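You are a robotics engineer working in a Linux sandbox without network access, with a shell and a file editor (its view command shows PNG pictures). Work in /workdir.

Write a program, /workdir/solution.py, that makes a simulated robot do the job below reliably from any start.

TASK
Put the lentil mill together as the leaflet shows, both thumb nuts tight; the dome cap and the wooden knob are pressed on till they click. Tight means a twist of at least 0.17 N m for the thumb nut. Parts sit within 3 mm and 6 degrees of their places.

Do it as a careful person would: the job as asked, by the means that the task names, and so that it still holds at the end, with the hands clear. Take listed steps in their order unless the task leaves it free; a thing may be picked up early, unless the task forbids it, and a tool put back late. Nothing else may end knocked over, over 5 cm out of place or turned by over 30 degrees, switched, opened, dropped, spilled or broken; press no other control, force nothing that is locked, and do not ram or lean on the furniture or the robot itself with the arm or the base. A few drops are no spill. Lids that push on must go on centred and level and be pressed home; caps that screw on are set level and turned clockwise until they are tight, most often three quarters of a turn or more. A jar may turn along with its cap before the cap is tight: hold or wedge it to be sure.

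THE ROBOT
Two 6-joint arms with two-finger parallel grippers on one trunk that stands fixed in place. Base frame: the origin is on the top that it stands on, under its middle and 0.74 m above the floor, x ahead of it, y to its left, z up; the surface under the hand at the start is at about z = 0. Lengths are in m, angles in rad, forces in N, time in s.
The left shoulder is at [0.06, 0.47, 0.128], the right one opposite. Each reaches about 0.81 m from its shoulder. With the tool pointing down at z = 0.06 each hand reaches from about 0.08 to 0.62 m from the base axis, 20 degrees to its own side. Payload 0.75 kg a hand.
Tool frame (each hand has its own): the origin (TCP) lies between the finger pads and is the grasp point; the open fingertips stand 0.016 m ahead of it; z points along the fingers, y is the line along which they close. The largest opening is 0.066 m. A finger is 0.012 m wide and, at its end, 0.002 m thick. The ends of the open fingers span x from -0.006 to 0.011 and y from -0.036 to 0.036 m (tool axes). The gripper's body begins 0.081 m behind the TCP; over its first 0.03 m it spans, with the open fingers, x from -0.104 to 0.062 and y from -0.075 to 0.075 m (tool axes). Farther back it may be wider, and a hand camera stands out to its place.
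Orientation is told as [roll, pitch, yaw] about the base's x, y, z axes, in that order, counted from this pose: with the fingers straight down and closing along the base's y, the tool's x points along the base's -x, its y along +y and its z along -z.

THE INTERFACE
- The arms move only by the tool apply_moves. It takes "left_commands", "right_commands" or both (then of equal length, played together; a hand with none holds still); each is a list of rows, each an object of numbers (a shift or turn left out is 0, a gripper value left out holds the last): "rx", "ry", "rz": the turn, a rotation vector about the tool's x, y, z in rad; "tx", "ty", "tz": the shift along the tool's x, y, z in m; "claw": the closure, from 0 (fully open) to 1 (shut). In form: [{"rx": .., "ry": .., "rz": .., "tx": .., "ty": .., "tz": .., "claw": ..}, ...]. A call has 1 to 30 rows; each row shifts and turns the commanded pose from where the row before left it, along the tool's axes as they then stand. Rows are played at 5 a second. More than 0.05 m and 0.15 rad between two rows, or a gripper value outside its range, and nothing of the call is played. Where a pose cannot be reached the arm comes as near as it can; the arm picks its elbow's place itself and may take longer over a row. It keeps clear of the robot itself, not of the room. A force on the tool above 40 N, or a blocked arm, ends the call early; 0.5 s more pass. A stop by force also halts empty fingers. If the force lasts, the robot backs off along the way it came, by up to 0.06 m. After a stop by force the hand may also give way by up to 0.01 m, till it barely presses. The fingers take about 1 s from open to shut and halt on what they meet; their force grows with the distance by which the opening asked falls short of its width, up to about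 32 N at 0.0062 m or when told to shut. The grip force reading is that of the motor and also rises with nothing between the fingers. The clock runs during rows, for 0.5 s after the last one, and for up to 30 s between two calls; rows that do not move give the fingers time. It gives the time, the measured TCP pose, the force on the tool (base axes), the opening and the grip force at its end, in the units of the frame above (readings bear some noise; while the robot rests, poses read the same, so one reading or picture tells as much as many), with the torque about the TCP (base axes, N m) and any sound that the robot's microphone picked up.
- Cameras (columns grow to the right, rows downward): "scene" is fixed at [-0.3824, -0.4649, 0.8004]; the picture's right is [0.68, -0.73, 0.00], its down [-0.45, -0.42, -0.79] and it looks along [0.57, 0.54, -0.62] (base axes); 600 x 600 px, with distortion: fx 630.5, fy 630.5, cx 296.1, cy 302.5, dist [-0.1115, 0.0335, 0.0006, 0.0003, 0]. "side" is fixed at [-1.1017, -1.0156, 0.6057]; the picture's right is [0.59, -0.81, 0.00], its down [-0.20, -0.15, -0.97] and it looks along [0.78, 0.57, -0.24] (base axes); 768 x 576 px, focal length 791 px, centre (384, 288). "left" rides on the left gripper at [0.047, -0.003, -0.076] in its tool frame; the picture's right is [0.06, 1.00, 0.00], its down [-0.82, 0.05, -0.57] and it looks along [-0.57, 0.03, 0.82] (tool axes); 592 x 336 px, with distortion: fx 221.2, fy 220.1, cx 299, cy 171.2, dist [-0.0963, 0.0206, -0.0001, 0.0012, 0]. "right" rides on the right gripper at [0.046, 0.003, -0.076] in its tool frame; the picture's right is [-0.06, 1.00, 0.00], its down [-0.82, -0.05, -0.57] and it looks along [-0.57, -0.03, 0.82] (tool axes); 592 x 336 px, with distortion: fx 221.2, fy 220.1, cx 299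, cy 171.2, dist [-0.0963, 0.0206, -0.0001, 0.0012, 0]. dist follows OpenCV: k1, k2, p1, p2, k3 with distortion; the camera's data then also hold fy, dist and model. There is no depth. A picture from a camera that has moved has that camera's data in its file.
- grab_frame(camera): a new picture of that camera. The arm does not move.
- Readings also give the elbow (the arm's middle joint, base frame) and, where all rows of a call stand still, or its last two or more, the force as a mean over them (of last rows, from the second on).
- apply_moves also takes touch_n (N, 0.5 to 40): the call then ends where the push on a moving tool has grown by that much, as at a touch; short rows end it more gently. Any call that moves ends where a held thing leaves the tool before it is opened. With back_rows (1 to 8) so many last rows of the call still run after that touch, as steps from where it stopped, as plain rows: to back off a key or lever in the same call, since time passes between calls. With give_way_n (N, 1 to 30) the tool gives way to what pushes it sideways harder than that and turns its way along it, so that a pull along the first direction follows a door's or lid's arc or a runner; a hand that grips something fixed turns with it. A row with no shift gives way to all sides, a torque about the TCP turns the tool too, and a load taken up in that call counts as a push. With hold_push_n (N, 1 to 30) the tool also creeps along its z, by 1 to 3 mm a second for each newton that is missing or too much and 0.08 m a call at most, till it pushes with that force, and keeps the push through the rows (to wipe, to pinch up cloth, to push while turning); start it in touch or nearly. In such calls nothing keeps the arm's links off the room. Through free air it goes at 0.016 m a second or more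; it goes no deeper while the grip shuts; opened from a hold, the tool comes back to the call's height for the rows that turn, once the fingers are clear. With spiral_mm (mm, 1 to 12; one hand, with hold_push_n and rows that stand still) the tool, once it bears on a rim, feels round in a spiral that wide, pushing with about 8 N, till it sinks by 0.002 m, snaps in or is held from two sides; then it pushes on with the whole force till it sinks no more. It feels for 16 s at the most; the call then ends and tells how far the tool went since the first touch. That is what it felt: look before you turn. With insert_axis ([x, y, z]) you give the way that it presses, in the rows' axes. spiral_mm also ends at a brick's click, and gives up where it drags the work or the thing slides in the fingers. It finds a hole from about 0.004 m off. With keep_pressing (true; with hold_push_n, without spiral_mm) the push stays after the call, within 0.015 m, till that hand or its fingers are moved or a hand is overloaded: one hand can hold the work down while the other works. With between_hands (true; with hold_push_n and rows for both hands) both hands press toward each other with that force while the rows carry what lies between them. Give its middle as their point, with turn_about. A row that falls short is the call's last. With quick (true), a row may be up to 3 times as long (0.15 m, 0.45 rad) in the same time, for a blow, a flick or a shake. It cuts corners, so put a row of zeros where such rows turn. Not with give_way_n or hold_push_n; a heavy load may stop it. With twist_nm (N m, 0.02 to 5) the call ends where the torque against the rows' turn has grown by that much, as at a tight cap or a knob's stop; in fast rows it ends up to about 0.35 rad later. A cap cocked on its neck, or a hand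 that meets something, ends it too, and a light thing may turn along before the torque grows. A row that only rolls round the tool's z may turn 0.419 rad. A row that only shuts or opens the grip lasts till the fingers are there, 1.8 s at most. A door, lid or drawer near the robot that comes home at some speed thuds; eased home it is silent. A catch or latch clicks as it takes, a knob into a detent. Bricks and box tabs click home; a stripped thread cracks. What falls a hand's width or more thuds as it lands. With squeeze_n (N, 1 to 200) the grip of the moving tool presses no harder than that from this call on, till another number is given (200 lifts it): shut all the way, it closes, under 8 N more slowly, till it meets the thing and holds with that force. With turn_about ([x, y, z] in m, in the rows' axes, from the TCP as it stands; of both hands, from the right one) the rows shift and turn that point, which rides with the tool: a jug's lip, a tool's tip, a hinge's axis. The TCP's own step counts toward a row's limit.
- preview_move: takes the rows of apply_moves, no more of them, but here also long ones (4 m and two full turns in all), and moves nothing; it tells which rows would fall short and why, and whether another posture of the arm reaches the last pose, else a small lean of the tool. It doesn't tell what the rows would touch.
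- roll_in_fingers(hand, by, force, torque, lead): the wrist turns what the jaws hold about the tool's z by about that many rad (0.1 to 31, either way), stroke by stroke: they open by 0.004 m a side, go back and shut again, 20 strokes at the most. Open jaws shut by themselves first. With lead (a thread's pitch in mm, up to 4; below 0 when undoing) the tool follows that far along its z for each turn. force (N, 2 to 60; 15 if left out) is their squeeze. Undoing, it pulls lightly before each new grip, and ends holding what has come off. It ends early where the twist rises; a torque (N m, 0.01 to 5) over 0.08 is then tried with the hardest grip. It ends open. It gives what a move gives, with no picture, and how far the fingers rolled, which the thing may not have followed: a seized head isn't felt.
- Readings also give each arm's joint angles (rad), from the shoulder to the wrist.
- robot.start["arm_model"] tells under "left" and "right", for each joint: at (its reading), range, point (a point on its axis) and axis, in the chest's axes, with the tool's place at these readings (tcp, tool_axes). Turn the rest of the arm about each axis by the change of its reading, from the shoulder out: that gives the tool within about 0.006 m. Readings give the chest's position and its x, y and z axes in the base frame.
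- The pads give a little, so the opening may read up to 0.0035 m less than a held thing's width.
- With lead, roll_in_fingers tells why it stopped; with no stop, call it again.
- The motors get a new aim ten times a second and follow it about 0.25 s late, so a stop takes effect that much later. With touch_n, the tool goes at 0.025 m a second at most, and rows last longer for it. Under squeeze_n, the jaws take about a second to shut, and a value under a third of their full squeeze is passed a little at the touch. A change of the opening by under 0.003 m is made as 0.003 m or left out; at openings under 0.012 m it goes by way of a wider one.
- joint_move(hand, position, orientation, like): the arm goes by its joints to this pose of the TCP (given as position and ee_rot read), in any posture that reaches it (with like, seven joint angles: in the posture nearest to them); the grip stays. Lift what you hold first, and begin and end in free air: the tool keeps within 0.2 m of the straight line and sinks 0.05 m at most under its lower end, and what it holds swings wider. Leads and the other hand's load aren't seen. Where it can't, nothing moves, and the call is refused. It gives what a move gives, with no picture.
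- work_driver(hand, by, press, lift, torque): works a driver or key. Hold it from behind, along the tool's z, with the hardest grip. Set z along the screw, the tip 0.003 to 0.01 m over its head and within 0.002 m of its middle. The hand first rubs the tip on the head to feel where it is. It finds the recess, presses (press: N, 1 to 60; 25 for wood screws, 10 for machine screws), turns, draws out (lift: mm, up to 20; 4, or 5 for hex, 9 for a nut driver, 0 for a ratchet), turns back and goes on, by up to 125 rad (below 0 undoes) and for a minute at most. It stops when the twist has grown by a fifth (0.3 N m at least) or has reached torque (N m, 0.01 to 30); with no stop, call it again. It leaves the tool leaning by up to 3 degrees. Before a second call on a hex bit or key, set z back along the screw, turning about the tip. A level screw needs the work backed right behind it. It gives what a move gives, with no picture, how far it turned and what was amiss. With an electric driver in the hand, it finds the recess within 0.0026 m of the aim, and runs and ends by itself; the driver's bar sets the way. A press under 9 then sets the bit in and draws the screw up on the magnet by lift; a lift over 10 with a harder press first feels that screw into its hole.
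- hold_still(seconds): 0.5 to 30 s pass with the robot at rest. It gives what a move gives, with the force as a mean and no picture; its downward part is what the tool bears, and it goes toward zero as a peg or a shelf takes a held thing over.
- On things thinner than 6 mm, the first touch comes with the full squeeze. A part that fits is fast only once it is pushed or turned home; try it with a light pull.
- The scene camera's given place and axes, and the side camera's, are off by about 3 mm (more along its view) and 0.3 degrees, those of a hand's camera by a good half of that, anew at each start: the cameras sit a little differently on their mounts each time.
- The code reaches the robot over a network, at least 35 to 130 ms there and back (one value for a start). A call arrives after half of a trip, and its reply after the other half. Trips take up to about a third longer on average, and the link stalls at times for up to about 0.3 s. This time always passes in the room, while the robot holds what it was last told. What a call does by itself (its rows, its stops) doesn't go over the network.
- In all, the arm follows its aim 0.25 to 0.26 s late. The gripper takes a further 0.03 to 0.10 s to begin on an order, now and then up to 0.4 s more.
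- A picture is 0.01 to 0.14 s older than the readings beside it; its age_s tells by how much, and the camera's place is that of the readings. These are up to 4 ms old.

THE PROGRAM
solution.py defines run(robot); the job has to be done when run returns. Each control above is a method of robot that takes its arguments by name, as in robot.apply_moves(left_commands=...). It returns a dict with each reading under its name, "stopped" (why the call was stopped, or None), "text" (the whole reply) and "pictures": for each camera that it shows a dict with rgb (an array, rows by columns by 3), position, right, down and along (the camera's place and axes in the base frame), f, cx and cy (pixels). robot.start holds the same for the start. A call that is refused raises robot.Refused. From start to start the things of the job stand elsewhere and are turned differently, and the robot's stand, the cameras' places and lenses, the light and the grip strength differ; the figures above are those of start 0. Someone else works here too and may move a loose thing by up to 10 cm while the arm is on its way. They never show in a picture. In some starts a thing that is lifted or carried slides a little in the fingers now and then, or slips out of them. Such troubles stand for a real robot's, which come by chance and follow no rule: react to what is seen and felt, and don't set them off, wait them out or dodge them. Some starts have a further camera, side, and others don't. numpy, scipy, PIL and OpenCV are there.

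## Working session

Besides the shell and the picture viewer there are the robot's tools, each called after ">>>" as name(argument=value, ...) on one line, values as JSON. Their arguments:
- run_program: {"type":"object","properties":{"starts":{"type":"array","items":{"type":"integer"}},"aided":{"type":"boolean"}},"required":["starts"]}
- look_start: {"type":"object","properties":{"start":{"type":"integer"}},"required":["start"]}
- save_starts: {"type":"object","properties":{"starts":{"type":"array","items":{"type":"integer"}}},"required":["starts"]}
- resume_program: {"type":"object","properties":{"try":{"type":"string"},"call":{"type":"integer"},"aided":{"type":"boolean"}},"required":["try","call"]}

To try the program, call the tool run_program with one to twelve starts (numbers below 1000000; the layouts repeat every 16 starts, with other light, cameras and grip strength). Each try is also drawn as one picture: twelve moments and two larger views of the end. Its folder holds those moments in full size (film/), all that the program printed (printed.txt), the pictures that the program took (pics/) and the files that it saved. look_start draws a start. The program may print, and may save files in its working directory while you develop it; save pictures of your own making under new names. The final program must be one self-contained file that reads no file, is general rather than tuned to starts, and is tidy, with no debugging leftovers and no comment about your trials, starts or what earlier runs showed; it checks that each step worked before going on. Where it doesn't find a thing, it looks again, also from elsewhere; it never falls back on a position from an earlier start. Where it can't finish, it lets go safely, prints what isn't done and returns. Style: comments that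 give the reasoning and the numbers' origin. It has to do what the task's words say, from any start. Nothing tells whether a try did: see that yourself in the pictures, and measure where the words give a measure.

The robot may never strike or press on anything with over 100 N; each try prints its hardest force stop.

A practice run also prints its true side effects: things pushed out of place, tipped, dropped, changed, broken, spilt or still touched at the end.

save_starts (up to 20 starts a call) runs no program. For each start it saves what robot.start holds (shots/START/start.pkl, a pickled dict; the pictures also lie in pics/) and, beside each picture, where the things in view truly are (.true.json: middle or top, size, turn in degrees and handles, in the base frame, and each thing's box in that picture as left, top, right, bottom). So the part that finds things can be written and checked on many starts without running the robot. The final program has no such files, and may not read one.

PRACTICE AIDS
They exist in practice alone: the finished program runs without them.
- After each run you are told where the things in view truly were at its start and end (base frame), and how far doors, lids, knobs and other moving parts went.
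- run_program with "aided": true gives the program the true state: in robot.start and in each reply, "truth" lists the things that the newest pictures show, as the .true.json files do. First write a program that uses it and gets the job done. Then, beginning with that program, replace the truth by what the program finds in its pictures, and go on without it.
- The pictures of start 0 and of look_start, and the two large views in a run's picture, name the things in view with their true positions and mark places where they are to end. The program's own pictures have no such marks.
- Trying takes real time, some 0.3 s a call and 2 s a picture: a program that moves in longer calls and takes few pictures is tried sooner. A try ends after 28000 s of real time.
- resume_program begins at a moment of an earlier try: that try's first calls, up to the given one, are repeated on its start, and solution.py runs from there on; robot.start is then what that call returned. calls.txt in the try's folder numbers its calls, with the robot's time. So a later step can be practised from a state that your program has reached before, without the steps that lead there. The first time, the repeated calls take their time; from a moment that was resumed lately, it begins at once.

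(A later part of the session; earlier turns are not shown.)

>>> run_program(starts=[43,44,45,46,47,48,50,51,52,53,54,55], aided=true)

```text
start 43: the program ran to its end; ended at 1473 s after 817 calls; force stops 0; side effects: none; picture: runs/023_start43/film.png
truly, at the start (base frame, m): flour drawer middle [0.411, 0.22, 0.019], turned -30.0 degrees; spindle middle [0.349, -0.132, 0.059], turned -79.0 degrees; cone burr middle [0.199, -0.013, 0.01], turned -105.0 degrees; ring burr middle [0.167, -0.123, 0.01], turned 51.0 degrees; hopper middle [0.401, 0.39, 0.018], turned 121.0 degrees; spacer collar middle [0.251, 0.03, 0.005], turned 78.0 degrees; mill crank middle [0.276, -0.261, 0.013], turned 7.0 degrees; thumb nut middle [0.269, -0.086, 0.008], turned -122.0 degrees; thumb nut middle [0.227, 0.151, 0.008], turned 166.0 degrees; dome cap middle [0.396, -0.242, 0.007], turned 4.0 degrees; wooden knob middle [0.419, -0.173, 0.015], turned 150.0 degrees; spindle block middle [0.349, -0.132, 0.009], turned -79.0 degrees; mill leaflet middle [0.585, 0.06, 0.133], turned -92.0 degrees; red tape gun middle [0.364, -0.365, 0.029], turned 0.0 degrees
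truly, at the end (base frame, m): flour drawer middle [0.326, 0.07, 0.027], turned -91.0 degrees; spindle middle [0.345, 0.069, 0.098], turned -88.0 degrees; cone burr middle [0.345, 0.069, 0.076], turned 2.0 degrees; ring burr middle [0.346, 0.07, 0.076], turned 90.0 degrees; hopper middle [0.345, 0.069, 0.104], turned 90.0 degrees; spacer collar middle [0.345, 0.069, 0.128], turned -178.0 degrees; mill crank middle [0.346, 0.037, 0.143], turned -89.0 degrees; thumb nut middle [0.345, 0.0, 0.098], turned -123.0 degrees; thumb nut middle [0.345, 0.14, 0.098], turned 73.0 degrees; dome cap middle [0.345, 0.068, 0.152], turned 170.0 degrees; wooden knob middle [0.347, 0.003, 0.154], turned -89.0 degrees; wheat box middle [0.382, -0.491, 0.02], turned -92.0 degrees; red tape gun middle [0.364, -0.365, 0.029], turned 0.0 degrees; mung bean box middle [0.308, -0.491, 0.02], turned -88.0 degrees; cress seed box middle [0.456, -0.491, 0.02], turned -94.0 degrees; red pepper tin middle [0.232, -0.491, 0.02], turned -90.0 degrees
truly, parts that move: brown carton left wall turns from 90 (shut) to 0 (open) degrees: 2 at the start, 2 to 2 on the way, 2 at the end
Mishap with the flour drawer: the drawer does not go in
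The mill is put together.

start 44: the program ran to its end; ended at 1265 s after 682 calls; force stops 0; side effects: none; picture: runs/023_start44/film.png
truly, at the start (base frame, m): flour drawer middle [0.154, 0.159, 0.019], turned -102.0 degrees; spindle middle [0.367, -0.077, 0.059], turned -89.0 degrees; cone burr middle [0.462, -0.251, 0.01], turned -24.0 degrees; ring burr middle [0.352, -0.155, 0.01], turned 4.0 degrees; hopper middle [0.237, 0.38, 0.018], turned 124.0 degrees; spacer collar middle [0.45, -0.159, 0.005], turned 113.0 degrees; mill crank middle [0.262, -0.094, 0.013], turned -52.0 degrees; thumb nut middle [0.235, 0.02, 0.008], turned -88.0 degrees; thumb nut middle [0.471, 0.38, 0.008], turned 80.0 degrees; dome cap middle [0.095, 0.003, 0.007], turned -28.0 degrees; wooden knob middle [0.082, -0.143, 0.015], turned 160.0 degrees; spindle block middle [0.367, -0.077, 0.009], turned -89.0 degrees; mill leaflet middle [0.594, 0.085, 0.133], turned -94.0 degrees; red tape gun middle [0.364, -0.365, 0.029], turned 0.0 degrees
truly, at the end (base frame, m): flour drawer middle [0.326, 0.07, 0.027], turned -91.0 degrees; spindle middle [0.345, 0.07, 0.098], turned -89.0 degrees; cone burr middle [0.345, 0.07, 0.076], turned -90.0 degrees; ring burr middle [0.345, 0.07, 0.076], turned 90.0 degrees; hopper middle [0.345, 0.069, 0.104], turned 90.0 degrees; spacer collar middle [0.346, 0.069, 0.127], turned -51.0 degrees; mill crank middle [0.347, 0.038, 0.143], turned -89.0 degrees; thumb nut middle [0.345, 0.0, 0.098], turned -125.0 degrees; thumb nut middle [0.345, 0.14, 0.098], turned -1.0 degrees; dome cap middle [0.346, 0.069, 0.151], turned 47.0 degrees; wooden knob middle [0.347, 0.005, 0.155], turned 95.0 degrees; wheat box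 middle [0.382, -0.491, 0.02], turned -92.0 degrees; red tape gun middle [0.364, -0.365, 0.029], turned 0.0 degrees; mung bean box middle [0.308, -0.491, 0.02], turned -88.0 degrees; cress seed box middle [0.456, -0.491, 0.02], turned -94.0 degrees; red pepper tin middle [0.232, -0.491, 0.02], turned -90.0 degrees
truly, parts that move: brown carton left wall turns from 90 (shut) to 0 (open) degrees: 2 at the start, 2 to 2 on the way, 2 at the end
The mill is put together.

start 45: the program ran to its end; ended at 1267 s after 691 calls; force stops 0; side effects: none; picture: runs/023_start45/film.png
truly, at the start (base frame, m): flour drawer middle [0.207, 0.171, 0.019], turned -62.0 degrees; spindle middle [0.463, -0.079, 0.059], turned -57.0 degrees; cone burr middle [0.416, -0.168, 0.01], turned -68.0 degrees; ring burr middle [0.234, 0.005, 0.01], turned 119.0 degrees; hopper middle [0.265, 0.299, 0.018], turned 9.0 degrees; spacer collar middle [0.155, -0.102, 0.005], turned -14.0 degrees; mill crank middle [0.337, -0.099, 0.013], turned 123.0 degrees; thumb nut middle [0.461, 0.373, 0.008], turned -56.0 degrees; thumb nut middle [0.49, 0.043, 0.008], turned 156.0 degrees; dome cap middle [0.265, -0.093, 0.007], turned -36.0 degrees; wooden knob middle [0.468, -0.154, 0.015], turned 17.0 degrees; spindle block middle [0.463, -0.079, 0.009], turned -57.0 degrees; red tape gun middle [0.364, -0.365, 0.029], turned 0.0 degrees; mill leaflet middle [0.625, 0.099, 0.133], turned -88.0 degrees; mung bean box middle [0.308, -0.491, 0.02], turned -88.0 degrees; wheat box middle [0.382, -0.491, 0.02], turned -92.0 degrees
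truly, at the end (base frame, m): flour drawer middle [0.326, 0.07, 0.027], turned -90.0 degrees; spindle middle [0.345, 0.071, 0.098], turned -89.0 degrees; cone burr middle [0.345, 0.07, 0.076], turned -89.0 degrees; ring burr middle [0.346, 0.07, 0.076], turned 90.0 degrees; hopper middle [0.345, 0.07, 0.104], turned 90.0 degrees; spacer collar middle [0.344, 0.07, 0.127], turned 121.0 degrees; mill crank middle [0.345, 0.039, 0.143], turned -89.0 degrees; thumb nut middle [0.345, 0.0, 0.098], turned -174.0 degrees; thumb nut middle [0.345, 0.14, 0.098], turned -120.0 degrees; dome cap middle [0.345, 0.071, 0.151], turned -4.0 degrees; wooden knob middle [0.346, 0.006, 0.155], turned 111.0 degrees; wheat box middle [0.382, -0.491, 0.02], turned -92.0 degrees; red tape gun middle [0.364, -0.365, 0.029], turned 0.0 degrees; mung bean box middle [0.308, -0.491, 0.02], turned -88.0 degrees; cress seed box middle [0.456, -0.491, 0.02], turned -94.0 degrees; red pepper tin middle [0.232, -0.491, 0.02], turned -90.0 degrees
truly, parts that move: brown carton left wall turns from 90 (shut) to 0 (open) degrees: 2 at the start, 2 to 2 on the way, 2 at the end
Mishap with the flour drawer: the drawer does not go home
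The mill is put together.

start 46: the program ran to its end; ended at 1133 s after 643 calls; force stops 0; side effects: none; picture: runs/023_start46/film.png
truly, at the start (base frame, m): flour drawer middle [0.203, 0.27, 0.019], turned -90.0 degrees; spindle middle [0.463, -0.051, 0.059], turned -117.0 degrees; cone burr middle [0.223, -0.061, 0.01], turned 110.0 degrees; ring burr middle [0.2, 0.075, 0.01], turned -94.0 degrees; hopper middle [0.235, 0.433, 0.018], turned 85.0 degrees; spacer collar middle [0.228, 0.169, 0.005], turned 51.0 degrees; mill crank middle [0.526, -0.17, 0.013], turned -148.0 degrees; thumb nut middle [0.331, 0.279, 0.008], turned 68.0 degrees; thumb nut middle [0.417, 0.387, 0.008], turned 79.0 degrees; dome cap middle [0.196, -0.163, 0.007], turned -5.0 degrees; wooden knob middle [0.272, -0.215, 0.015], turned -91.0 degrees; mung bean box middle [0.308, -0.441, 0.02], turned -88.0 degrees; red pepper tin middle [0.232, -0.441, 0.02], turned -90.0 degrees; wheat box middle [0.382, -0.441, 0.02], turned -92.0 degrees; brown carton left bottom flap middle [0.258, -0.595, 0.011], turned to 0.0 degrees (shut 90.0, open 0.0); brown carton left wall middle [0.35, -0.595, 0.011], turned to 2.0 degrees (shut 90.0, open 0.0)
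truly, at the end (base frame, m): flour drawer middle [0.326, 0.121, 0.027], turned -90.0 degrees; spindle middle [0.345, 0.12, 0.098], turned -90.0 degrees; cone burr middle [0.345, 0.12, 0.076], turned 90.0 degrees; ring burr middle [0.345, 0.12, 0.076], turned -90.0 degrees; hopper middle [0.345, 0.12, 0.104], turned 90.0 degrees; spacer collar middle [0.345, 0.12, 0.127], turned -8.0 degrees; mill crank middle [0.346, 0.089, 0.143], turned -89.0 degrees; thumb nut middle [0.345, 0.05, 0.098], turned -65.0 degrees; thumb nut middle [0.345, 0.19, 0.098], turned -7.0 degrees; dome cap middle [0.345, 0.12, 0.151], turned -172.0 degrees; wooden knob middle [0.346, 0.056, 0.155], turned -152.0 degrees; wheat box middle [0.382, -0.441, 0.02], turned -92.0 degrees; mung bean box middle [0.308, -0.441, 0.02], turned -88.0 degrees; cress seed box middle [0.456, -0.441, 0.02], turned -94.0 degrees; red tape gun middle [0.364, -0.315, 0.029], turned 0.0 degrees; red pepper tin middle [0.232, -0.441, 0.02], turned -90.0 degrees
truly, parts that move: brown carton left bottom flap turns from 90 (shut) to 0 (open) degrees: 0 at the start, 0 to 0 on the way, 0 at the end; brown carton left wall turns from 90 (shut) to 0 (open) degrees: 2 at the start, 2 to 2 on the way, 2 at the end
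Mishap with the flour drawer: the drawer does not go home
The mill is put together.

start 47: the program ran to its end; ended at 1425 s after 788 calls; force stops 0; side effects: none; picture: runs/023_start47/film.png
truly, at the start (base frame, m): flour drawer middle [0.21, 0.224, 0.019], turned 2.0 degrees; spindle middle [0.395, -0.07, 0.059], turned -86.0 degrees; cone burr middle [0.375, 0.238, 0.01], turned 65.0 degrees; ring burr middle [0.089, -0.069, 0.01], turned 1.0 degrees; hopper middle [0.273, 0.387, 0.018], turned -97.0 degrees; spacer collar middle [0.167, 0.073, 0.005], turned 146.0 degrees; mill crank middle [0.376, -0.219, 0.013], turned -143.0 degrees; thumb nut middle [0.44, 0.353, 0.008], turned -31.0 degrees; thumb nut middle [0.17, 0.135, 0.008], turned -49.0 degrees; dome cap middle [0.542, -0.194, 0.007], turned 44.0 degrees; wooden knob middle [0.309, -0.148, 0.015], turned -154.0 degrees; spindle block middle [0.395, -0.07, 0.009], turned -86.0 degrees; mill leaflet middle [0.595, 0.098, 0.133], turned -87.0 degrees; red tape gun middle [0.364, -0.365, 0.029], turned 0.0 degrees
truly, at the end (base frame, m): flour drawer middle [0.325, 0.07, 0.027], turned -91.0 degrees; spindle middle [0.345, 0.069, 0.098], turned -60.0 degrees; ring burr middle [0.345, 0.07, 0.076], turned 90.0 degrees; hopper middle [0.345, 0.069, 0.104], turned -90.0 degrees; spacer collar middle [0.346, 0.069, 0.127], turned 95.0 degrees; mill crank middle [0.362, 0.042, 0.143], turned -58.0 degrees; thumb nut middle [0.345, 0.14, 0.098], turned -115.0 degrees; thumb nut middle [0.345, 0.0, 0.098], turned -110.0 degrees; dome cap middle [0.345, 0.068, 0.152], turned -166.0 degrees; wooden knob middle [0.43, 0.115, 0.012], turned 11.0 degrees; wheat box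 middle [0.382, -0.491, 0.02], turned -92.0 degrees; red tape gun middle [0.364, -0.365, 0.029], turned 0.0 degrees; mung bean box middle [0.308, -0.491, 0.02], turned -88.0 degrees; cress seed box middle [0.456, -0.491, 0.02], turned -94.0 degrees; red pepper tin middle [0.232, -0.491, 0.02], turned -90.0 degrees; brown carton left wall middle [0.35, -0.645, 0.011], turned to 2.0 degrees (shut 90.0, open 0.0)
truly, parts that move: brown carton left wall turns from 90 (shut) to 0 (open) degrees: 2 at the start, 2 to 2 on the way, 2 at the end
Mishap with the mill crank: stopped in row 6 (right hand): the held thing left the tool
Mishap with the wooden knob: the crank is not made out
Mishap with the wooden knob: the crank is not made out
Mishap with the wooden knob: the crank is not made out
Mishap with the wooden knob: the crank is not made out
Mishap with the wooden knob: the crank is not made out
Mishap with the wooden knob: the crank is not made out
Mishap with the wooden knob: the knob is not on the crank
Mishap with the wooden knob: no grip suits the wooden knob
Mishap with the wooden knob: no grip suits the wooden knob
Mishap with the wooden knob: no grip suits the wooden knob
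Giving up: too many mishaps with the wooden knob
Not fitted: wooden knob

start 48: the program ran to its end; ended at 1295 s after 748 calls; force stops 0; side effects: none; picture: runs/023_start48/film.png
truly, at the start (base frame, m): flour drawer middle [0.232, 0.301, 0.019], turned 39.0 degrees; spindle middle [0.405, -0.025, 0.059], turned -88.0 degrees; cone burr middle [0.136, -0.068, 0.01], turned 87.0 degrees; ring burr middle [0.275, -0.045, 0.01], turned 70.0 degrees; hopper middle [0.475, 0.406, 0.018], turned -176.0 degrees; spacer collar middle [0.122, -0.147, 0.005], turned 171.0 degrees; mill crank middle [0.164, 0.097, 0.013], turned 18.0 degrees; thumb nut middle [0.208, 0.186, 0.008], turned -146.0 degrees; thumb nut middle [0.363, 0.484, 0.008], turned 163.0 degrees; dome cap middle [0.396, -0.205, 0.007], turned -145.0 degrees; wooden knob middle [0.357, -0.094, 0.015], turned -97.0 degrees; mung bean box middle [0.308, -0.441, 0.02], turned -88.0 degrees; red pepper tin middle [0.232, -0.441, 0.02], turned -90.0 degrees; wheat box middle [0.382, -0.441, 0.02], turned -92.0 degrees; brown carton left bottom flap middle [0.258, -0.595, 0.011], turned to 0.0 degrees (shut 90.0, open 0.0); brown carton left wall middle [0.35, -0.595, 0.011], turned to 2.0 degrees (shut 90.0, open 0.0)
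truly, at the end (base frame, m): flour drawer middle [0.325, 0.119, 0.027], turned -90.0 degrees; spindle middle [0.345, 0.119, 0.098], turned -88.0 degrees; cone burr middle [0.345, 0.12, 0.076], turned 1.0 degrees; ring burr middle [0.345, 0.12, 0.076], turned -90.0 degrees; hopper middle [0.345, 0.119, 0.104], turned -90.0 degrees; spacer collar middle [0.346, 0.119, 0.127], turned 169.0 degrees; mill crank middle [0.346, 0.086, 0.143], turned -89.0 degrees; thumb nut middle [0.345, 0.19, 0.098], turned 131.0 degrees; thumb nut middle [0.345, 0.05, 0.098], turned 78.0 degrees; dome cap middle [0.346, 0.118, 0.152], turned 36.0 degrees; wooden knob middle [0.347, 0.053, 0.154], turned 94.0 degrees; wheat box middle [0.382, -0.441, 0.02], turned -92.0 degrees; mung bean box middle [0.308, -0.441, 0.02], turned -88.0 degrees; cress seed box middle [0.456, -0.441, 0.02], turned -94.0 degrees; red tape gun middle [0.364, -0.315, 0.029], turned 0.0 degrees; red pepper tin middle [0.232, -0.441, 0.02], turned -90.0 degrees
truly, parts that move: brown carton left bottom flap turns from 90 (shut) to 0 (open) degrees: 0 at the start, 0 to 0 on the way, 0 at the end; brown carton left wall turns from 90 (shut) to 0 (open) degrees: 2 at the start, 2 to 2 on the way, 2 at the end
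Mishap with the flour drawer: the drawer does not go home
Mishap with the ring burr: the ring burr does not go all the way down
Mishap with the ring burr: row 1 steps farther than a row can
Mishap with the ring burr: row 1 steps farther than a row can
The mill is put together.

start 50: the program ran to its end; ended at 1184 s after 672 calls; force stops 0; side effects: none; picture: runs/023_start50/film.png
truly, at the start (base frame, m): flour drawer middle [0.192, 0.134, 0.019], turned 3.0 degrees; spindle middle [0.377, -0.127, 0.059], turned -111.0 degrees; cone burr middle [0.268, -0.084, 0.01], turned 51.0 degrees; ring burr middle [0.184, 0.007, 0.01], turned -34.0 degrees; hopper middle [0.254, 0.346, 0.018], turned 147.0 degrees; spacer collar middle [0.429, 0.126, 0.005], turned 83.0 degrees; mill crank middle [0.24, -0.241, 0.013], turned 168.0 degrees; thumb nut middle [0.428, 0.193, 0.008], turned -164.0 degrees; thumb nut middle [0.382, 0.242, 0.008], turned -101.0 degrees; dome cap middle [0.271, -0.131, 0.007], turned -1.0 degrees; wooden knob middle [0.395, -0.251, 0.015], turned 77.0 degrees; spindle block middle [0.377, -0.127, 0.009], turned -111.0 degrees; mill leaflet middle [0.591, 0.018, 0.133], turned -98.0 degrees; red tape gun middle [0.364, -0.365, 0.029], turned 0.0 degrees
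truly, at the end (base frame, m): flour drawer middle [0.326, 0.069, 0.027], turned -90.0 degrees; spindle middle [0.345, 0.069, 0.098], turned -86.0 degrees; cone burr middle [0.345, 0.07, 0.076], turned -87.0 degrees; ring burr middle [0.346, 0.07, 0.076], turned 90.0 degrees; hopper middle [0.345, 0.069, 0.104], turned 90.0 degrees; spacer collar middle [0.345, 0.069, 0.127], turned 44.0 degrees; mill crank middle [0.345, 0.037, 0.143], turned -88.0 degrees; thumb nut middle [0.345, 0.14, 0.098], turned 121.0 degrees; thumb nut middle [0.345, 0.0, 0.098], turned 178.0 degrees; dome cap middle [0.345, 0.068, 0.152], turned 32.0 degrees; wooden knob middle [0.346, 0.004, 0.155], turned 168.0 degrees; wheat box middle [0.382, -0.491, 0.02], turned -92.0 degrees; mung bean box middle [0.308, -0.491, 0.02], turned -88.0 degrees; red tape gun middle [0.364, -0.365, 0.029], turned 0.0 degrees; cress seed box middle [0.456, -0.491, 0.02], turned -94.0 degrees; brown carton left wall middle [0.35, -0.645, 0.011], turned to 2.0 degrees (shut 90.0, open 0.0)
truly, parts that move: brown carton left bottom flap turns from 90 (shut) to 0 (open) degrees: 0 at the start, 0 to 0 on the way, 0 at the end; brown carton left wall turns from 90 (shut) to 0 (open) degrees: 2 at the start, 2 to 2 on the way, 2 at the end; brown carton left top flap turns from 90 (shut) to 0 (open) degrees: 0 at the start, 0 to 0 on the way, 0 at the end
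Mishap with the spacer collar: the spacer collar is not where it was
Mishap with the mill crank: the mill crank does not go all the way down
The mill is put together.

start 51: the program ran to its end; ended at 1260 s after 710 calls; force stops 0; side effects: none; picture: runs/023_start51/film.png
truly, at the start (base frame, m): flour drawer middle [0.236, 0.251, 0.019], turned -106.0 degrees; spindle middle [0.288, -0.087, 0.059], turned -88.0 degrees; cone burr middle [0.23, 0.015, 0.01], turned 3.0 degrees; ring burr middle [0.33, -0.258, 0.01], turned 80.0 degrees; hopper middle [0.411, 0.326, 0.018], turned 1.0 degrees; spacer collar middle [0.47, -0.198, 0.005], turned -4.0 degrees; mill crank middle [0.185, 0.074, 0.013], turned 95.0 degrees; thumb nut middle [0.45, 0.204, 0.008], turned 112.0 degrees; thumb nut middle [0.462, 0.132, 0.008], turned -93.0 degrees; dome cap middle [0.392, -0.076, 0.007], turned -164.0 degrees; wooden knob middle [0.239, -0.155, 0.015], turned -104.0 degrees; spindle block middle [0.288, -0.087, 0.009], turned -88.0 degrees; mill leaflet middle [0.61, 0.014, 0.133], turned -90.0 degrees; red tape gun middle [0.364, -0.365, 0.029], turned 0.0 degrees
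truly, at the end (base frame, m): flour drawer middle [0.325, 0.07, 0.027], turned -90.0 degrees; spindle middle [0.345, 0.07, 0.098], turned -88.0 degrees; cone burr middle [0.345, 0.071, 0.076], turned 92.0 degrees; ring burr middle [0.345, 0.07, 0.076], turned -90.0 degrees; hopper middle [0.345, 0.07, 0.104], turned 90.0 degrees; spacer collar middle [0.345, 0.07, 0.127], turned -104.0 degrees; mill crank middle [0.346, 0.038, 0.143], turned -89.0 degrees; thumb nut middle [0.345, 0.0, 0.098], turned 18.0 degrees; thumb nut middle [0.345, 0.14, 0.098], turned -175.0 degrees; dome cap middle [0.345, 0.07, 0.151], turned 33.0 degrees; wooden knob middle [0.347, 0.005, 0.155], turned -73.0 degrees; wheat box middle [0.382, -0.491, 0.02], turned -92.0 degrees; mung bean box middle [0.308, -0.491, 0.02], turned -88.0 degrees; red tape gun middle [0.364, -0.365, 0.029], turned 0.0 degrees; cress seed box middle [0.456, -0.491, 0.02], turned -94.0 degrees; red pepper tin middle [0.232, -0.491, 0.02], turned -90.0 degrees
truly, parts that move: brown carton left bottom flap turns from 90 (shut) to 0 (open) degrees: 0 at the start, 0 to 0 on the way, 0 at the end
Mishap with the flour drawer: the drawer does not go home
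Mishap with the flour drawer: the drawer does not go home
Mishap with the spacer collar: the spacer collar is not where it was
The mill is put together.

start 52: the program ran to its end; ended at 1273 s after 729 calls; force stops 0; side effects: none; picture: runs/023_start52/film.png
truly, at the start (base frame, m): flour drawer middle [0.212, 0.166, 0.019], turned -168.0 degrees; spindle middle [0.436, -0.083, 0.059], turned -107.0 degrees; cone burr middle [0.136, 0.05, 0.01], turned -53.0 degrees; ring burr middle [0.255, -0.099, 0.01], turned -169.0 degrees; hopper middle [0.238, 0.349, 0.018], turned -34.0 degrees; spacer collar middle [0.375, -0.27, 0.005], turned -171.0 degrees; mill crank middle [0.148, -0.16, 0.013], turned 92.0 degrees; thumb nut middle [0.448, 0.194, 0.008], turned 62.0 degrees; thumb nut middle [0.242, 0.062, 0.008], turned 110.0 degrees; dome cap middle [0.449, 0.135, 0.007], turned 3.0 degrees; wooden knob middle [0.318, -0.072, 0.015], turned -24.0 degrees; spindle block middle [0.436, -0.083, 0.009], turned -107.0 degrees; mill leaflet middle [0.584, 0.121, 0.133], turned -89.0 degrees; red tape gun middle [0.364, -0.365, 0.029], turned 0.0 degrees
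truly, at the end (base frame, m): flour drawer middle [0.326, 0.07, 0.027], turned -90.0 degrees; spindle middle [0.345, 0.07, 0.098], turned -88.0 degrees; cone burr middle [0.345, 0.07, 0.076], turned -179.0 degrees; ring burr middle [0.346, 0.07, 0.076], turned 90.0 degrees; hopper middle [0.346, 0.069, 0.104], turned -90.0 degrees; spacer collar middle [0.346, 0.07, 0.127], turned -83.0 degrees; mill crank middle [0.346, 0.038, 0.143], turned -88.0 degrees; thumb nut middle [0.345, 0.14, 0.098], turned -64.0 degrees; thumb nut middle [0.345, 0.0, 0.098], turned 87.0 degrees; dome cap middle [0.345, 0.069, 0.151], turned -56.0 degrees; wooden knob middle [0.347, 0.004, 0.155], turned -9.0 degrees; wheat box middle [0.382, -0.491, 0.02], turned -92.0 degrees; red tape gun middle [0.364, -0.365, 0.029], turned 0.0 degrees; mung bean box middle [0.308, -0.491, 0.02], turned -88.0 degrees; cress seed box middle [0.456, -0.491, 0.02], turned -94.0 degrees; red pepper tin middle [0.232, -0.491, 0.02], turned -90.0 degrees
Mishap with the ring burr: the ring burr does not go all the way down
Mishap with the ring burr: row 1 steps farther than a row can
Mishap with the ring burr: row 1 steps farther than a row can
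The mill is put together.

start 53: the program ran to its end; ended at 1322 s after 750 calls; force stops 0; side effects: none; picture: runs/023_start53/film.png
truly, at the start (base frame, m): flour drawer middle [0.187, 0.189, 0.019], turned -106.0 degrees; spindle middle [0.404, -0.115, 0.059], turned -63.0 degrees; cone burr middle [0.438, 0.117, 0.01], turned 85.0 degrees; ring burr middle [0.097, 0.025, 0.01], turned -84.0 degrees; hopper middle [0.339, 0.375, 0.018], turned -124.0 degrees; spacer collar middle [0.249, -0.02, 0.005], turned 177.0 degrees; mill crank middle [0.293, -0.204, 0.013], turned 92.0 degrees; thumb nut middle [0.288, 0.225, 0.008], turned 163.0 degrees; thumb nut middle [0.195, -0.012, 0.008], turned -151.0 degrees; dome cap middle [0.527, -0.212, 0.007], turned 142.0 degrees; wooden knob middle [0.357, -0.213, 0.015], turned -6.0 degrees; spindle block middle [0.404, -0.115, 0.009], turned -63.0 degrees; mill leaflet middle [0.62, 0.122, 0.133], turned -89.0 degrees; red tape gun middle [0.364, -0.365, 0.029], turned 0.0 degrees
truly, at the end (base frame, m): flour drawer middle [0.326, 0.069, 0.027], turned -90.0 degrees; spindle middle [0.345, 0.069, 0.098], turned -89.0 degrees; cone burr middle [0.345, 0.07, 0.076], turned 0.0 degrees; ring burr middle [0.346, 0.07, 0.076], turned 90.0 degrees; hopper middle [0.345, 0.069, 0.104], turned -90.0 degrees; spacer collar middle [0.345, 0.069, 0.128], turned 132.0 degrees; mill crank middle [0.345, 0.037, 0.143], turned -90.0 degrees; thumb nut middle [0.345, 0.0, 0.098], turned 61.0 degrees; thumb nut middle [0.345, 0.14, 0.098], turned 82.0 degrees; dome cap middle [0.345, 0.068, 0.152], turned -81.0 degrees; wooden knob middle [0.346, 0.003, 0.154], turned 13.0 degrees; wheat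 box middle [0.382, -0.491, 0.02], turned -92.0 degrees; red tape gun middle [0.364, -0.365, 0.029], turned 0.0 degrees; mung bean box middle [0.308, -0.491, 0.02], turned -88.0 degrees; cress seed box middle [0.456, -0.491, 0.02], turned -94.0 degrees; red pepper tin middle [0.232, -0.491, 0.02], turned -90.0 degrees
truly, parts that move: brown carton left bottom flap turns from 90 (shut) to 0 (open) degrees: 0 at the start, 0 to 0 on the way, 0 at the end
Mishap with the flour drawer: stopped in row 5 (left hand): the held thing left the tool
Mishap with the hopper: the hopper does not go all the way down
Mishap with the dome cap: the dome cap is not where it was
The mill is put together.

start 54: the program ran to its end; ended at 1302 s after 743 calls; force stops 0; side effects: none; picture: runs/023_start54/film.png
truly, at the start (base frame, m): flour drawer middle [0.188, 0.213, 0.019], turned 44.0 degrees; spindle middle [0.446, -0.087, 0.059], turned -110.0 degrees; cone burr middle [0.29, -0.204, 0.01], turned 121.0 degrees; ring burr middle [0.213, -0.078, 0.01], turned -31.0 degrees; hopper middle [0.457, 0.378, 0.018], turned -100.0 degrees; spacer collar middle [0.235, -0.195, 0.005], turned 108.0 degrees; mill crank middle [0.435, -0.242, 0.013], turned -90.0 degrees; thumb nut middle [0.191, 0.327, 0.008], turned 25.0 degrees; thumb nut middle [0.205, 0.008, 0.008], turned 106.0 degrees; dome cap middle [0.215, -0.152, 0.007], turned 60.0 degrees; wooden knob middle [0.451, 0.031, 0.015], turned 7.0 degrees; spindle block middle [0.446, -0.087, 0.009], turned -110.0 degrees; mill leaflet middle [0.616, 0.02, 0.133], turned -89.0 degrees; red tape gun middle [0.364, -0.365, 0.029], turned 0.0 degrees
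truly, at the end (base frame, m): flour drawer middle [0.326, 0.069, 0.027], turned -90.0 degrees; spindle middle [0.345, 0.069, 0.098], turned -87.0 degrees; cone burr middle [0.345, 0.069, 0.076], turned -177.0 degrees; ring burr middle [0.346, 0.07, 0.076], turned -90.0 degrees; hopper middle [0.345, 0.069, 0.104], turned -90.0 degrees; spacer collar middle [0.345, 0.069, 0.127], turned -53.0 degrees; mill crank middle [0.346, 0.037, 0.143], turned -88.0 degrees; thumb nut middle [0.345, 0.0, 0.098], turned -57.0 degrees; thumb nut middle [0.345, 0.14, 0.098], turned 22.0 degrees; dome cap middle [0.345, 0.068, 0.152], turned 96.0 degrees; wooden knob middle [0.347, 0.003, 0.154], turned -69.0 degrees; wheat box middle [0.382, -0.491, 0.02], turned -92.0 degrees; red tape gun middle [0.364, -0.365, 0.029], turned 0.0 degrees; mung bean box middle [0.308, -0.491, 0.02], turned -88.0 degrees; cress seed box middle [0.456, -0.491, 0.02], turned -94.0 degrees; red pepper tin middle [0.232, -0.491, 0.02], turned -90.0 degrees
Mishap with the flour drawer: the drawer does not go home
Mishap with the cone burr: stopped in row 5 (right hand): the held thing left the tool
Mishap with the thumb nut: stopped in row 5 (left hand): the held thing left the tool
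The mill is put together.

start 55: the program ran to its end; ended at 1130 s after 634 calls; force stops 0; side effects: none; picture: runs/023_start55/film.png
truly, at the start (base frame, m): flour drawer middle [0.208, 0.161, 0.019], turned -161.0 degrees; spindle middle [0.389, -0.097, 0.059], turned -123.0 degrees; cone burr middle [0.439, 0.088, 0.01], turned -171.0 degrees; ring burr middle [0.205, 0.034, 0.01], turned -83.0 degrees; hopper middle [0.342, 0.331, 0.018], turned -4.0 degrees; spacer collar middle [0.264, -0.253, 0.005], turned -138.0 degrees; mill crank middle [0.383, -0.239, 0.013], turned -29.0 degrees; thumb nut middle [0.324, 0.438, 0.008], turned -154.0 degrees; thumb nut middle [0.396, 0.225, 0.008], turned -39.0 degrees; dome cap middle [0.295, -0.112, 0.007], turned -172.0 degrees; wooden knob middle [0.052, -0.12, 0.015], turned -25.0 degrees; spindle block middle [0.389, -0.097, 0.009], turned -123.0 degrees; mill leaflet middle [0.604, 0.087, 0.133], turned -84.0 degrees; red tape gun middle [0.364, -0.365, 0.029], turned 0.0 degrees
truly, at the end (base frame, m): flour drawer middle [0.326, 0.07, 0.027], turned -90.0 degrees; spindle middle [0.345, 0.07, 0.098], turned -179.0 degrees; cone burr middle [0.345, 0.07, 0.076], turned 91.0 degrees; ring burr middle [0.345, 0.07, 0.076], turned -90.0 degrees; hopper middle [0.345, 0.069, 0.104], turned 90.0 degrees; spacer collar middle [0.345, 0.069, 0.127], turned 28.0 degrees; mill crank middle [0.346, 0.038, 0.143], turned -89.0 degrees; thumb nut middle [0.345, 0.14, 0.098], turned 122.0 degrees; thumb nut middle [0.345, 0.0, 0.098], turned -109.0 degrees; dome cap middle [0.345, 0.069, 0.151], turned -171.0 degrees; wooden knob middle [0.346, 0.004, 0.155], turned 28.0 degrees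; wheat box middle [0.382, -0.491, 0.02], turned -92.0 degrees; mung bean box middle [0.308, -0.491, 0.02], turned -88.0 degrees; red tape gun middle [0.364, -0.365, 0.029], turned 0.0 degrees; cress seed box middle [0.456, -0.491, 0.02], turned -94.0 degrees; brown carton left wall middle [0.35, -0.645, 0.011], turned to 2.0 degrees (shut 90.0, open 0.0)
truly, parts that move: brown carton left wall turns from 90 (shut) to 0 (open) degrees: 2 at the start, 2 to 2 on the way, 2 at the end; brown carton left top flap turns from 90 (shut) to 0 (open) degrees: 0 at the start, 0 to 0 on the way, 0 at the end; brown carton left bottom flap turns from 90 (shut) to 0 (open) degrees: 0 at the start, 0 to 0 on the way, 0 at the end
Mishap with the wooden knob: the wooden knob is not where it was
The mill is put together.
```

```bash
cd /workdir
for r in 43 45 46 51 54 48 44; do echo == $r; awk '/STEP flour/{f=1} /STEP spindle/{f=0} f' runs/023_start$r/dev.txt | awk '/ROUND flour drawer held/{g=1} g' | grep "fed\|home\|TROUBLE\|held .*T\[\|ledge" | grep -B5 -A0 "home\|TROUBLE" | cut -c1-170 | tail -${N:-16}; done
```

```text
== 43
   fed [-88.6   2.5   0.5] [0.  6.2 1.9] [-6.5  4.7 -0.5]
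   fed [-88.3  -2.5   2.5] [ 0.  -0.2  2.3] [-7.   7.6 -0.1]
   fed [-88.   -2.8   0.9] [ 0.  -0.6  1.5] [-10.5  11.5   2.5]
   fed [-88.   -0.5   1.9] [0.  2.3 1.6] [-8.2  7.7 -0.3]
   fed [-87.8  -0.9   0.8] [0.  2.7 1.3] [-10.5   9.9  -0.1]
TROUBLE the drawer does not go in ['advance:2517', 'slide_in:2174']
--
   fed [-1.6 -0.6  1. ] [0.  0.5 5.6] [-9.7  9.6  1.5]
   fed [-2.6  0.1  1.3] [0.  0.9 6.3] [-9.5 10.4 -0.4]
   fed [-3.5  0.2  1.3] [0.  0.8 7. ] [-9.7  9.5 -1.5]
   fed [-5.3  0.2  1.6] [0.  0.7 7.7] [-9.7 10.7 -2.7]
   #43 held 0.4 52 [296.5  70.7  15.3] -1 [  -8.     0.2   -5.2    0.5 -187.4    3.4] T[326, 70, 28] -91 1
   home 2.427
== 45
   fed [-9.1 -2.6  2. ] [0.  1.1 2.8] [-10.2   6.7   5.2]
   fed [-2.8 -0.4  3. ] [0.  2.7 3.9] [-8.1  7.8  2.7]
   fed [-2.9 -0.4  3.7] [0.  2.9 4.8] [-8.4  7.9  0.5]
   fed [-2.7 -0.8  3.6] [0.  3.  5.7] [-8.7  6.8  0.5]
   #37 held 0.42 36 [284.1  68.6  10. ] -1 [  2.5   0.2   1.9  -0.8 270.2   9.9] T[326, 71, 27] -90 0
   home -5.274
TROUBLE the drawer does not go home ['advance:2526', 'push_drawer:2205']
   #39 held 0.31 46 [289.4  68.    8.1] 0 [ 0.2 -0.5 -0.1 -0.7  0.1  0.4] T[326, 71, 27] -90 0
   fed [-0.8 -0.9  0.7] [0.  0.  1.2] [-9.  11.2  1.4]
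   #40 held 0.41 46 [290.2  68.3   6.2] 1 [ -1.7  -0.    2.8   1.3  61.1 -22.2] T[326, 70, 27] -90 1
   home 0.818
== 46
   fed [-2.1 -0.4  2.5] [0.  0.9 3.8] [-11.8   8.9   3.5]
   fed [-1.6  0.5  3.1] [0.  1.1 4.6] [-12.1  11.4   3.7]
   fed [-1.8 -0.   3. ] [0.  0.8 5.4] [-12.8  11.    4.1]
   fed [-1.8  0.6  2.9] [0.  0.8 6.7] [-10.9   8.2  -0.7]
   #37 held 0.53 32 [290.8 119.9  10.8] 0 [  3.6  -0.    0.9   0.5 291.8  -4.6] T[326, 121, 28] -90 1
   home -5.972
TROUBLE the drawer does not go home ['advance:2526', 'push_drawer:2205']
   #39 held 0.48 47 [298.6 120.    4.9] 0 [-2.6 -0.1  3.1  0.  47.8 -2.8] T[325, 121, 27] -91 0
   fed [ 4.   0.8 -3.2] [0.  0.  1.2] [-3.7  2.5 -2.4]
   #40 held 0.48 47 [300.1 119.7   5.6] 0 [-0.  -0.   0.  -0.  -0.   0.9] T[326, 120, 27] -91 0
   home 3.266
== 51
TROUBLE the drawer does not go home ['advance:2526', 'push_drawer:2205']
--
   fed [-25.5   1.4  -2.8] [ 0.  -0.1  5.6] [-11.5  11.8  -4.4]
   fed [-24.2   0.   -2.6] [ 0.  -1.   6.3] [-10.2  11.4  -4.7]
   fed [-23.9   0.2  -2.3] [ 0. -1.  7.] [-9.5 11.3 -3.4]
   fed [-23.7   0.5  -1.9] [ 0.  -1.1  7.7] [-9.4 11.9 -4.7]
   #39 held 0.39 55 [271.4  69.8   6.7] 1 [ -1.4  -0.1  -0.1   0.1   2.7 -19.9] T[301, 70, 28] -90 2
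   home -22.883
TROUBLE the drawer does not go home ['advance:2526', 'push_drawer:2205']
--
   fed [-14.5   1.    0.1] [0.  0.  1.2] [-5.7  9.1  2.5]
   fed [-1.6 -0.2  0.5] [ 0.  -0.6  1.9] [-10.3  12.5   2.1]
   fed [-1.7  0.3  0.7] [ 0.  -0.5  3. ] [-9.2 11.9  1.3]
   fed [-0.8  0.7  2.1] [ 0.  -0.7  4.4] [-9.9 12.   2.1]
   #42 held 0.43 47 [294.4  69.4   6.9] 1 [ -1.7  -0.6   3.5   0.1  77.2 -20.2] T[325, 70, 28] -90 1
   home 0.139
== 54
   fed [-1.7  1.1  1.2] [0.  0.7 4.5] [-10.4  11.6   2.8]
   fed [-1.6 -0.2  2.5] [ 0. -0.  6.] [-8.5  9.6  2.3]
   fed [-2.  -0.2  2.2] [0.  0.1 7. ] [-9.6  9.  -1.4]
   fed [-2.5 -0.3  3.2] [0.  0.2 7.7] [-8.2  9.8 -0.2]
   #32 held 0.46 33 [289.3  70.7  10.1] 0 [  2.3  -0.    1.5   0.1 279.5  -0.8] T[326, 69, 28] -90 1
   home -4.771
TROUBLE the drawer does not go home ['advance:2526', 'push_drawer:2205']
   #34 held 0.27 50 [293.9  71.    7.9] 1 [  0.   -0.5   0.   -0.6   0.1 -17.2] T[326, 69, 27] -90 0
   fed [-0.5  0.4 -0.2] [0.  0.  1.2] [-9.4 11.5  2.3]
   #35 held 0.27 50 [293.3  70.7   8. ] 1 [  0.   -0.5   0.   -0.9  -0.1 -11.1] T[326, 69, 27] -90 0
   home -0.745
== 48
   fed [-1.7 -0.4  1.4] [0.  0.5 2.8] [-11.9  11.2   3.7]
   fed [-1.7  1.1  1.9] [0.  0.7 3.8] [-10.7   9.7   1. ]
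   fed [-1.7 -0.3  2.2] [0. 0. 5.] [-10.7  10.4   1.6]
   fed [-1.4  1.2  2.2] [0.  0.2 6.3] [-10.9  10.7  -0.4]
   #38 held 0.56 31 [284.8 118.4  10.1] 0 [  3.8  -0.    0.8   0.5 288.2  -4.8] T[326, 120, 28] -91 1
   home -5.782
TROUBLE the drawer does not go home ['advance:2526', 'push_drawer:2205']
   #40 held 0.29 49 [289.6 117.5   7.8] 1 [  0.2  -0.5   0.2  -0.7  -0.2 -16.2] T[325, 120, 27] -90 0
   fed [-1.3  0.1 -0.6] [0.  0.  1.2] [-12.2  12.    4.8]
   #41 held 0.3 48 [288.6 116.9   7.9] 0 [  0.3  -0.4   0.   -0.8  -0.4 -12. ] T[325, 119, 27] -90 0
   home -2.019
== 44
   fed [-36.6   0.9   3. ] [0.  1.2 3.1] [-4.5  7.5  0.3]
   fed [-23.9   0.6   1.4] [0.  0.6 2.4] [-5.1  7.9  1. ]
   fed [-11.1  -0.    1.5] [0.  0.3 2.8] [-4.9  7.6 -0.2]
   fed [ 0.2 -0.4  1.5] [0.  0.3 3. ] [-7.9 11.8  0.3]
   #44 held 0.43 44 [300.2  68.5   9.8] -1 [-0.5  0.  -0.1  0.   1.8  9.2] T[326, 70, 27] -91 0
   home 0.573
```

```bash
cd /workdir && for r in 51 43; do echo == $r; grep "^rig" runs/023_start$r/dev.txt; awk '/STEP flour/{f=1} /STEP spindle/{f=0} f' runs/023_start$r/dev.txt | awk '/ROUND flour drawer held/{g=1} g' | grep -v "CHECK\|settle" | cut -c1-140 | head -$([ $r = 51 ] && echo 52 || echo 20); done
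```

```text
== 51
rig [-0.9 -0.1  0.1  2.   0.3 -3.8] [ 0.6 -0.3  0.1 -0.9 -1.6 -1.7] [346.3  69.2  -0. ] [516.9  13.6]
ROUND flour drawer held 5 222.7
   tight route -4.604
   #32 held 0.5 284 [201.8  65.6  34.5] 0 [-0.3 -0.1  0.3  0.  -8.6 -2.8] T[235, 68, 52] -90 3
   #32 aim 0.65 538 [-0.1 -0.3  0.   0.7  0.8 -0.3] 
   #33 held 0.49 284 [200.9  68.8  14.2] 0 [-0.   0.1  0.1  1.  -1.1  1.8] T[234, 70, 31] -90 4
   #33 aim 0.74 314 [ 0.1 -0.2  0.3  0.7 -0.5 -0.4] 
   on ledge [-91.8   0.3   1.9  -0.5  41.1  -2.3] [-0.7  3.5  3.9]
   fed [-78.3   0.5   1. ] [0.  0.  1.2] [-4.1  8.  -0.1]
   fed [-66.1  -0.8   0.2] [ 0.  -0.3  1.3] [-5.   8.7  0.3]
   fed [-56.    0.5   0.6] [0.  0.2 1.9] [-4.5  6.4 -0.3]
   fed [-40.4   0.9   0.8] [ 0.  -0.1  2.3] [-4.3  7.7 -0.3]
ROUND flour drawer perched 6 245.3
   #34 loose 0.45 166 [253.7  69.5   7.9] 0  T[286, 71, 27] -90 0
   arrive [ 0.7 -0.6  1.7] [ 0.   1.2 -0.4]
   arrive [-1.5  0.6 -0.6] [2.3 1.3 1.9]
   opening 15.4 16.8 25.8
   SLID 0.367
   #35 held 0.53 81 [259.   68.4   1.8] 0 [ -5.3  -0.2   6.2  -0.3 -33.1  -3.6] T[286, 70, 27] -89 0
   fed [-34.2   0.2  -2.9] [0.  0.  1.2] [-10.1  11.3  -4.1]
   fed [-33.6   0.8  -2.5] [ 0.  -0.1  4.4] [-9.1 10.6 -3.1]
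   fed [-33.4   0.8  -2.1] [ 0.  -0.6  5.6] [-9.4 10.5 -3.8]
   fed [-33.1   0.2  -2. ] [ 0.  -1.1  6.3] [-11.4  12.3  -5.7]
   fed [-32.9   0.5  -1.7] [ 0.  -1.2  7. ] [-10.1  12.2  -6.1]
   fed [-32.6   0.5  -1.6] [ 0.  -1.5  7.7] [-9.9 12.6 -5.9]
   #36 held 0.37 81 [259.8  70.2   6.5] 1 [  1.1  -0.2   0.4   0.3  -5.6 -24.6] T[289, 70, 29] -90 2
   home -34.478
TROUBLE the drawer does not go home ['advance:2526', 'push_drawer:2205']
ROUND flour drawer perched 7 278.2
   #37 loose 0.41 157 [255.8  69.3   7.8] 0  T[288, 70, 27] -90 0
   arrive [-0.4  0.7  1.4] [ 0.6 -3.8 -0.1]
   opening 15.2 16.8 26.1
   SLID 0.338
   #38 held 0.52 72 [261.5  68.1   2.8] 0 [ -5.7  -0.2   5.2  -0.2 -42.8  -3.6] T[288, 70, 27] -88 0
   fed [-26.8  -0.2  -2.7] [0.  0.  1.2] [-6.2  8.3 -0.6]
   fed [-25.8  -0.5  -2.8] [0.  0.1 3.5] [-9.9 10.2 -3.8]
   fed [-25.3   1.   -2.8] [0.  0.5 4.9] [-8.9 10.4 -2.9]
   fed [-25.5   1.4  -2.8] [ 0.  -0.1  5.6] [-11.5  11.8  -4.4]
   fed [-24.2   0.   -2.6] [ 0.  -1.   6.3] [-10.2  11.4  -4.7]
   fed [-23.9   0.2  -2.3] [ 0. -1.  7.] [-9.5 11.3 -3.4]
   fed [-23.7   0.5  -1.9] [ 0.  -1.1  7.7] [-9.4 11.9 -4.7]
   #39 held 0.39 55 [271.4  69.8   6.7] 1 [ -1.4  -0.1  -0.1   0.1   2.7 -19.9] T[301, 70, 28] -90 2
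   home -22.883
TROUBLE the drawer does not go home ['advance:2526', 'push_drawer:2205']
ROUND flour drawer perched 8 310.9
   #40 loose 0.37 140 [269.3  68.7   7. ] 0  T[301, 70, 27] -90 0
   arrive [-0.3 -0.9  0.8] [-0.7 -1.9 -4.8]
   opening 15.4 16.8 25.7
   #41 held 0.27 51 [269.   69.8   7.7] 1 [  0.3  -0.6   0.3  -0.7  -0.  -22.7] T[301, 70, 27] -91 0
   fed [-14.5   1.    0.1] [0.  0.  1.2] [-5.7  9.1  2.5]
   fed [-1.6 -0.2  0.5] [ 0.  -0.6  1.9] [-10.3  12.5   2.1]
   fed [-1.7  0.3  0.7] [ 0.  -0.5  3. ] [-9.2 11.9  1.3]
   fed [-0.8  0.7  2.1] [ 0.  -0.7  4.4] [-9.9 12.   2.1]
== 43
rig [ 0.1 -0.1  0.  -0.2 -0.2 -1.6] [-0.2 -0.6  0.1  1.  -0.3  1.7] [346.   69.8   0.1] [493.9  62.1]
ROUND flour drawer held 4 201.4
   tight route -5.196
   #30 held 0.5 286 [199.   69.7  33.9] 0 [ -0.2  -0.    0.7   0.4 -10.6  -1. ] T[232, 70, 51] -89 4
   #30 aim 0.78 506 [ 0.2 -0.5  0.4  0.9 -0.6 -0.5] 
   #31 held 0.51 286 [200.5  72.8  13.9] 0 [-0.1  0.   0.1 -0.1 -1.8  0. ] T[233, 72, 31] -90 4
   #31 aim 0.81 258 [ 0.3 -0.3  0.1  1.  -0.4 -0.3] 
   on ledge [-90.7  -1.4   2.2  -6.9  37.4  -2.7] [-1.6  2.9  3.5]
   fed [-86.9  -1.2  -0.5] [0.  0.  1.2] [-9.  11.2  1.6]
   fed [-88.5   0.7   1.3] [0.  2.5 2.2] [-9.  10.2  0.4]
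   fed [-88.2  -3.3   1.7] [ 0.  -0.4  2.1] [-8.4 10.2  0.5]
   fed [-88.3  -3.    1.2] [0.  0.5 1.8] [-11.    9.6   0.1]
   fed [-88.6   2.5   0.5] [0.  6.2 1.9] [-6.5  4.7 -0.5]
   fed [-88.3  -2.5   2.5] [ 0.  -0.2  2.3] [-7.   7.6 -0.1]
   fed [-88.   -2.8   0.9] [ 0.  -0.6  1.5] [-10.5  11.5   2.5]
   fed [-88.   -0.5   1.9] [0.  2.3 1.6] [-8.2  7.7 -0.3]
   fed [-87.8  -0.9   0.8] [0.  2.7 1.3] [-10.5   9.9  -0.1]
TROUBLE the drawer does not go in ['advance:2517', 'slide_in:2174']
ROUND flour drawer held 5 248.5
   SLID 0.211
   #32 held 0.5 274 [196.8  70.2   9.1] 0 [  -2.6   -0.1    2.8    0.5 -139.4   -8.3] T[226, 70, 31] -90 3
```

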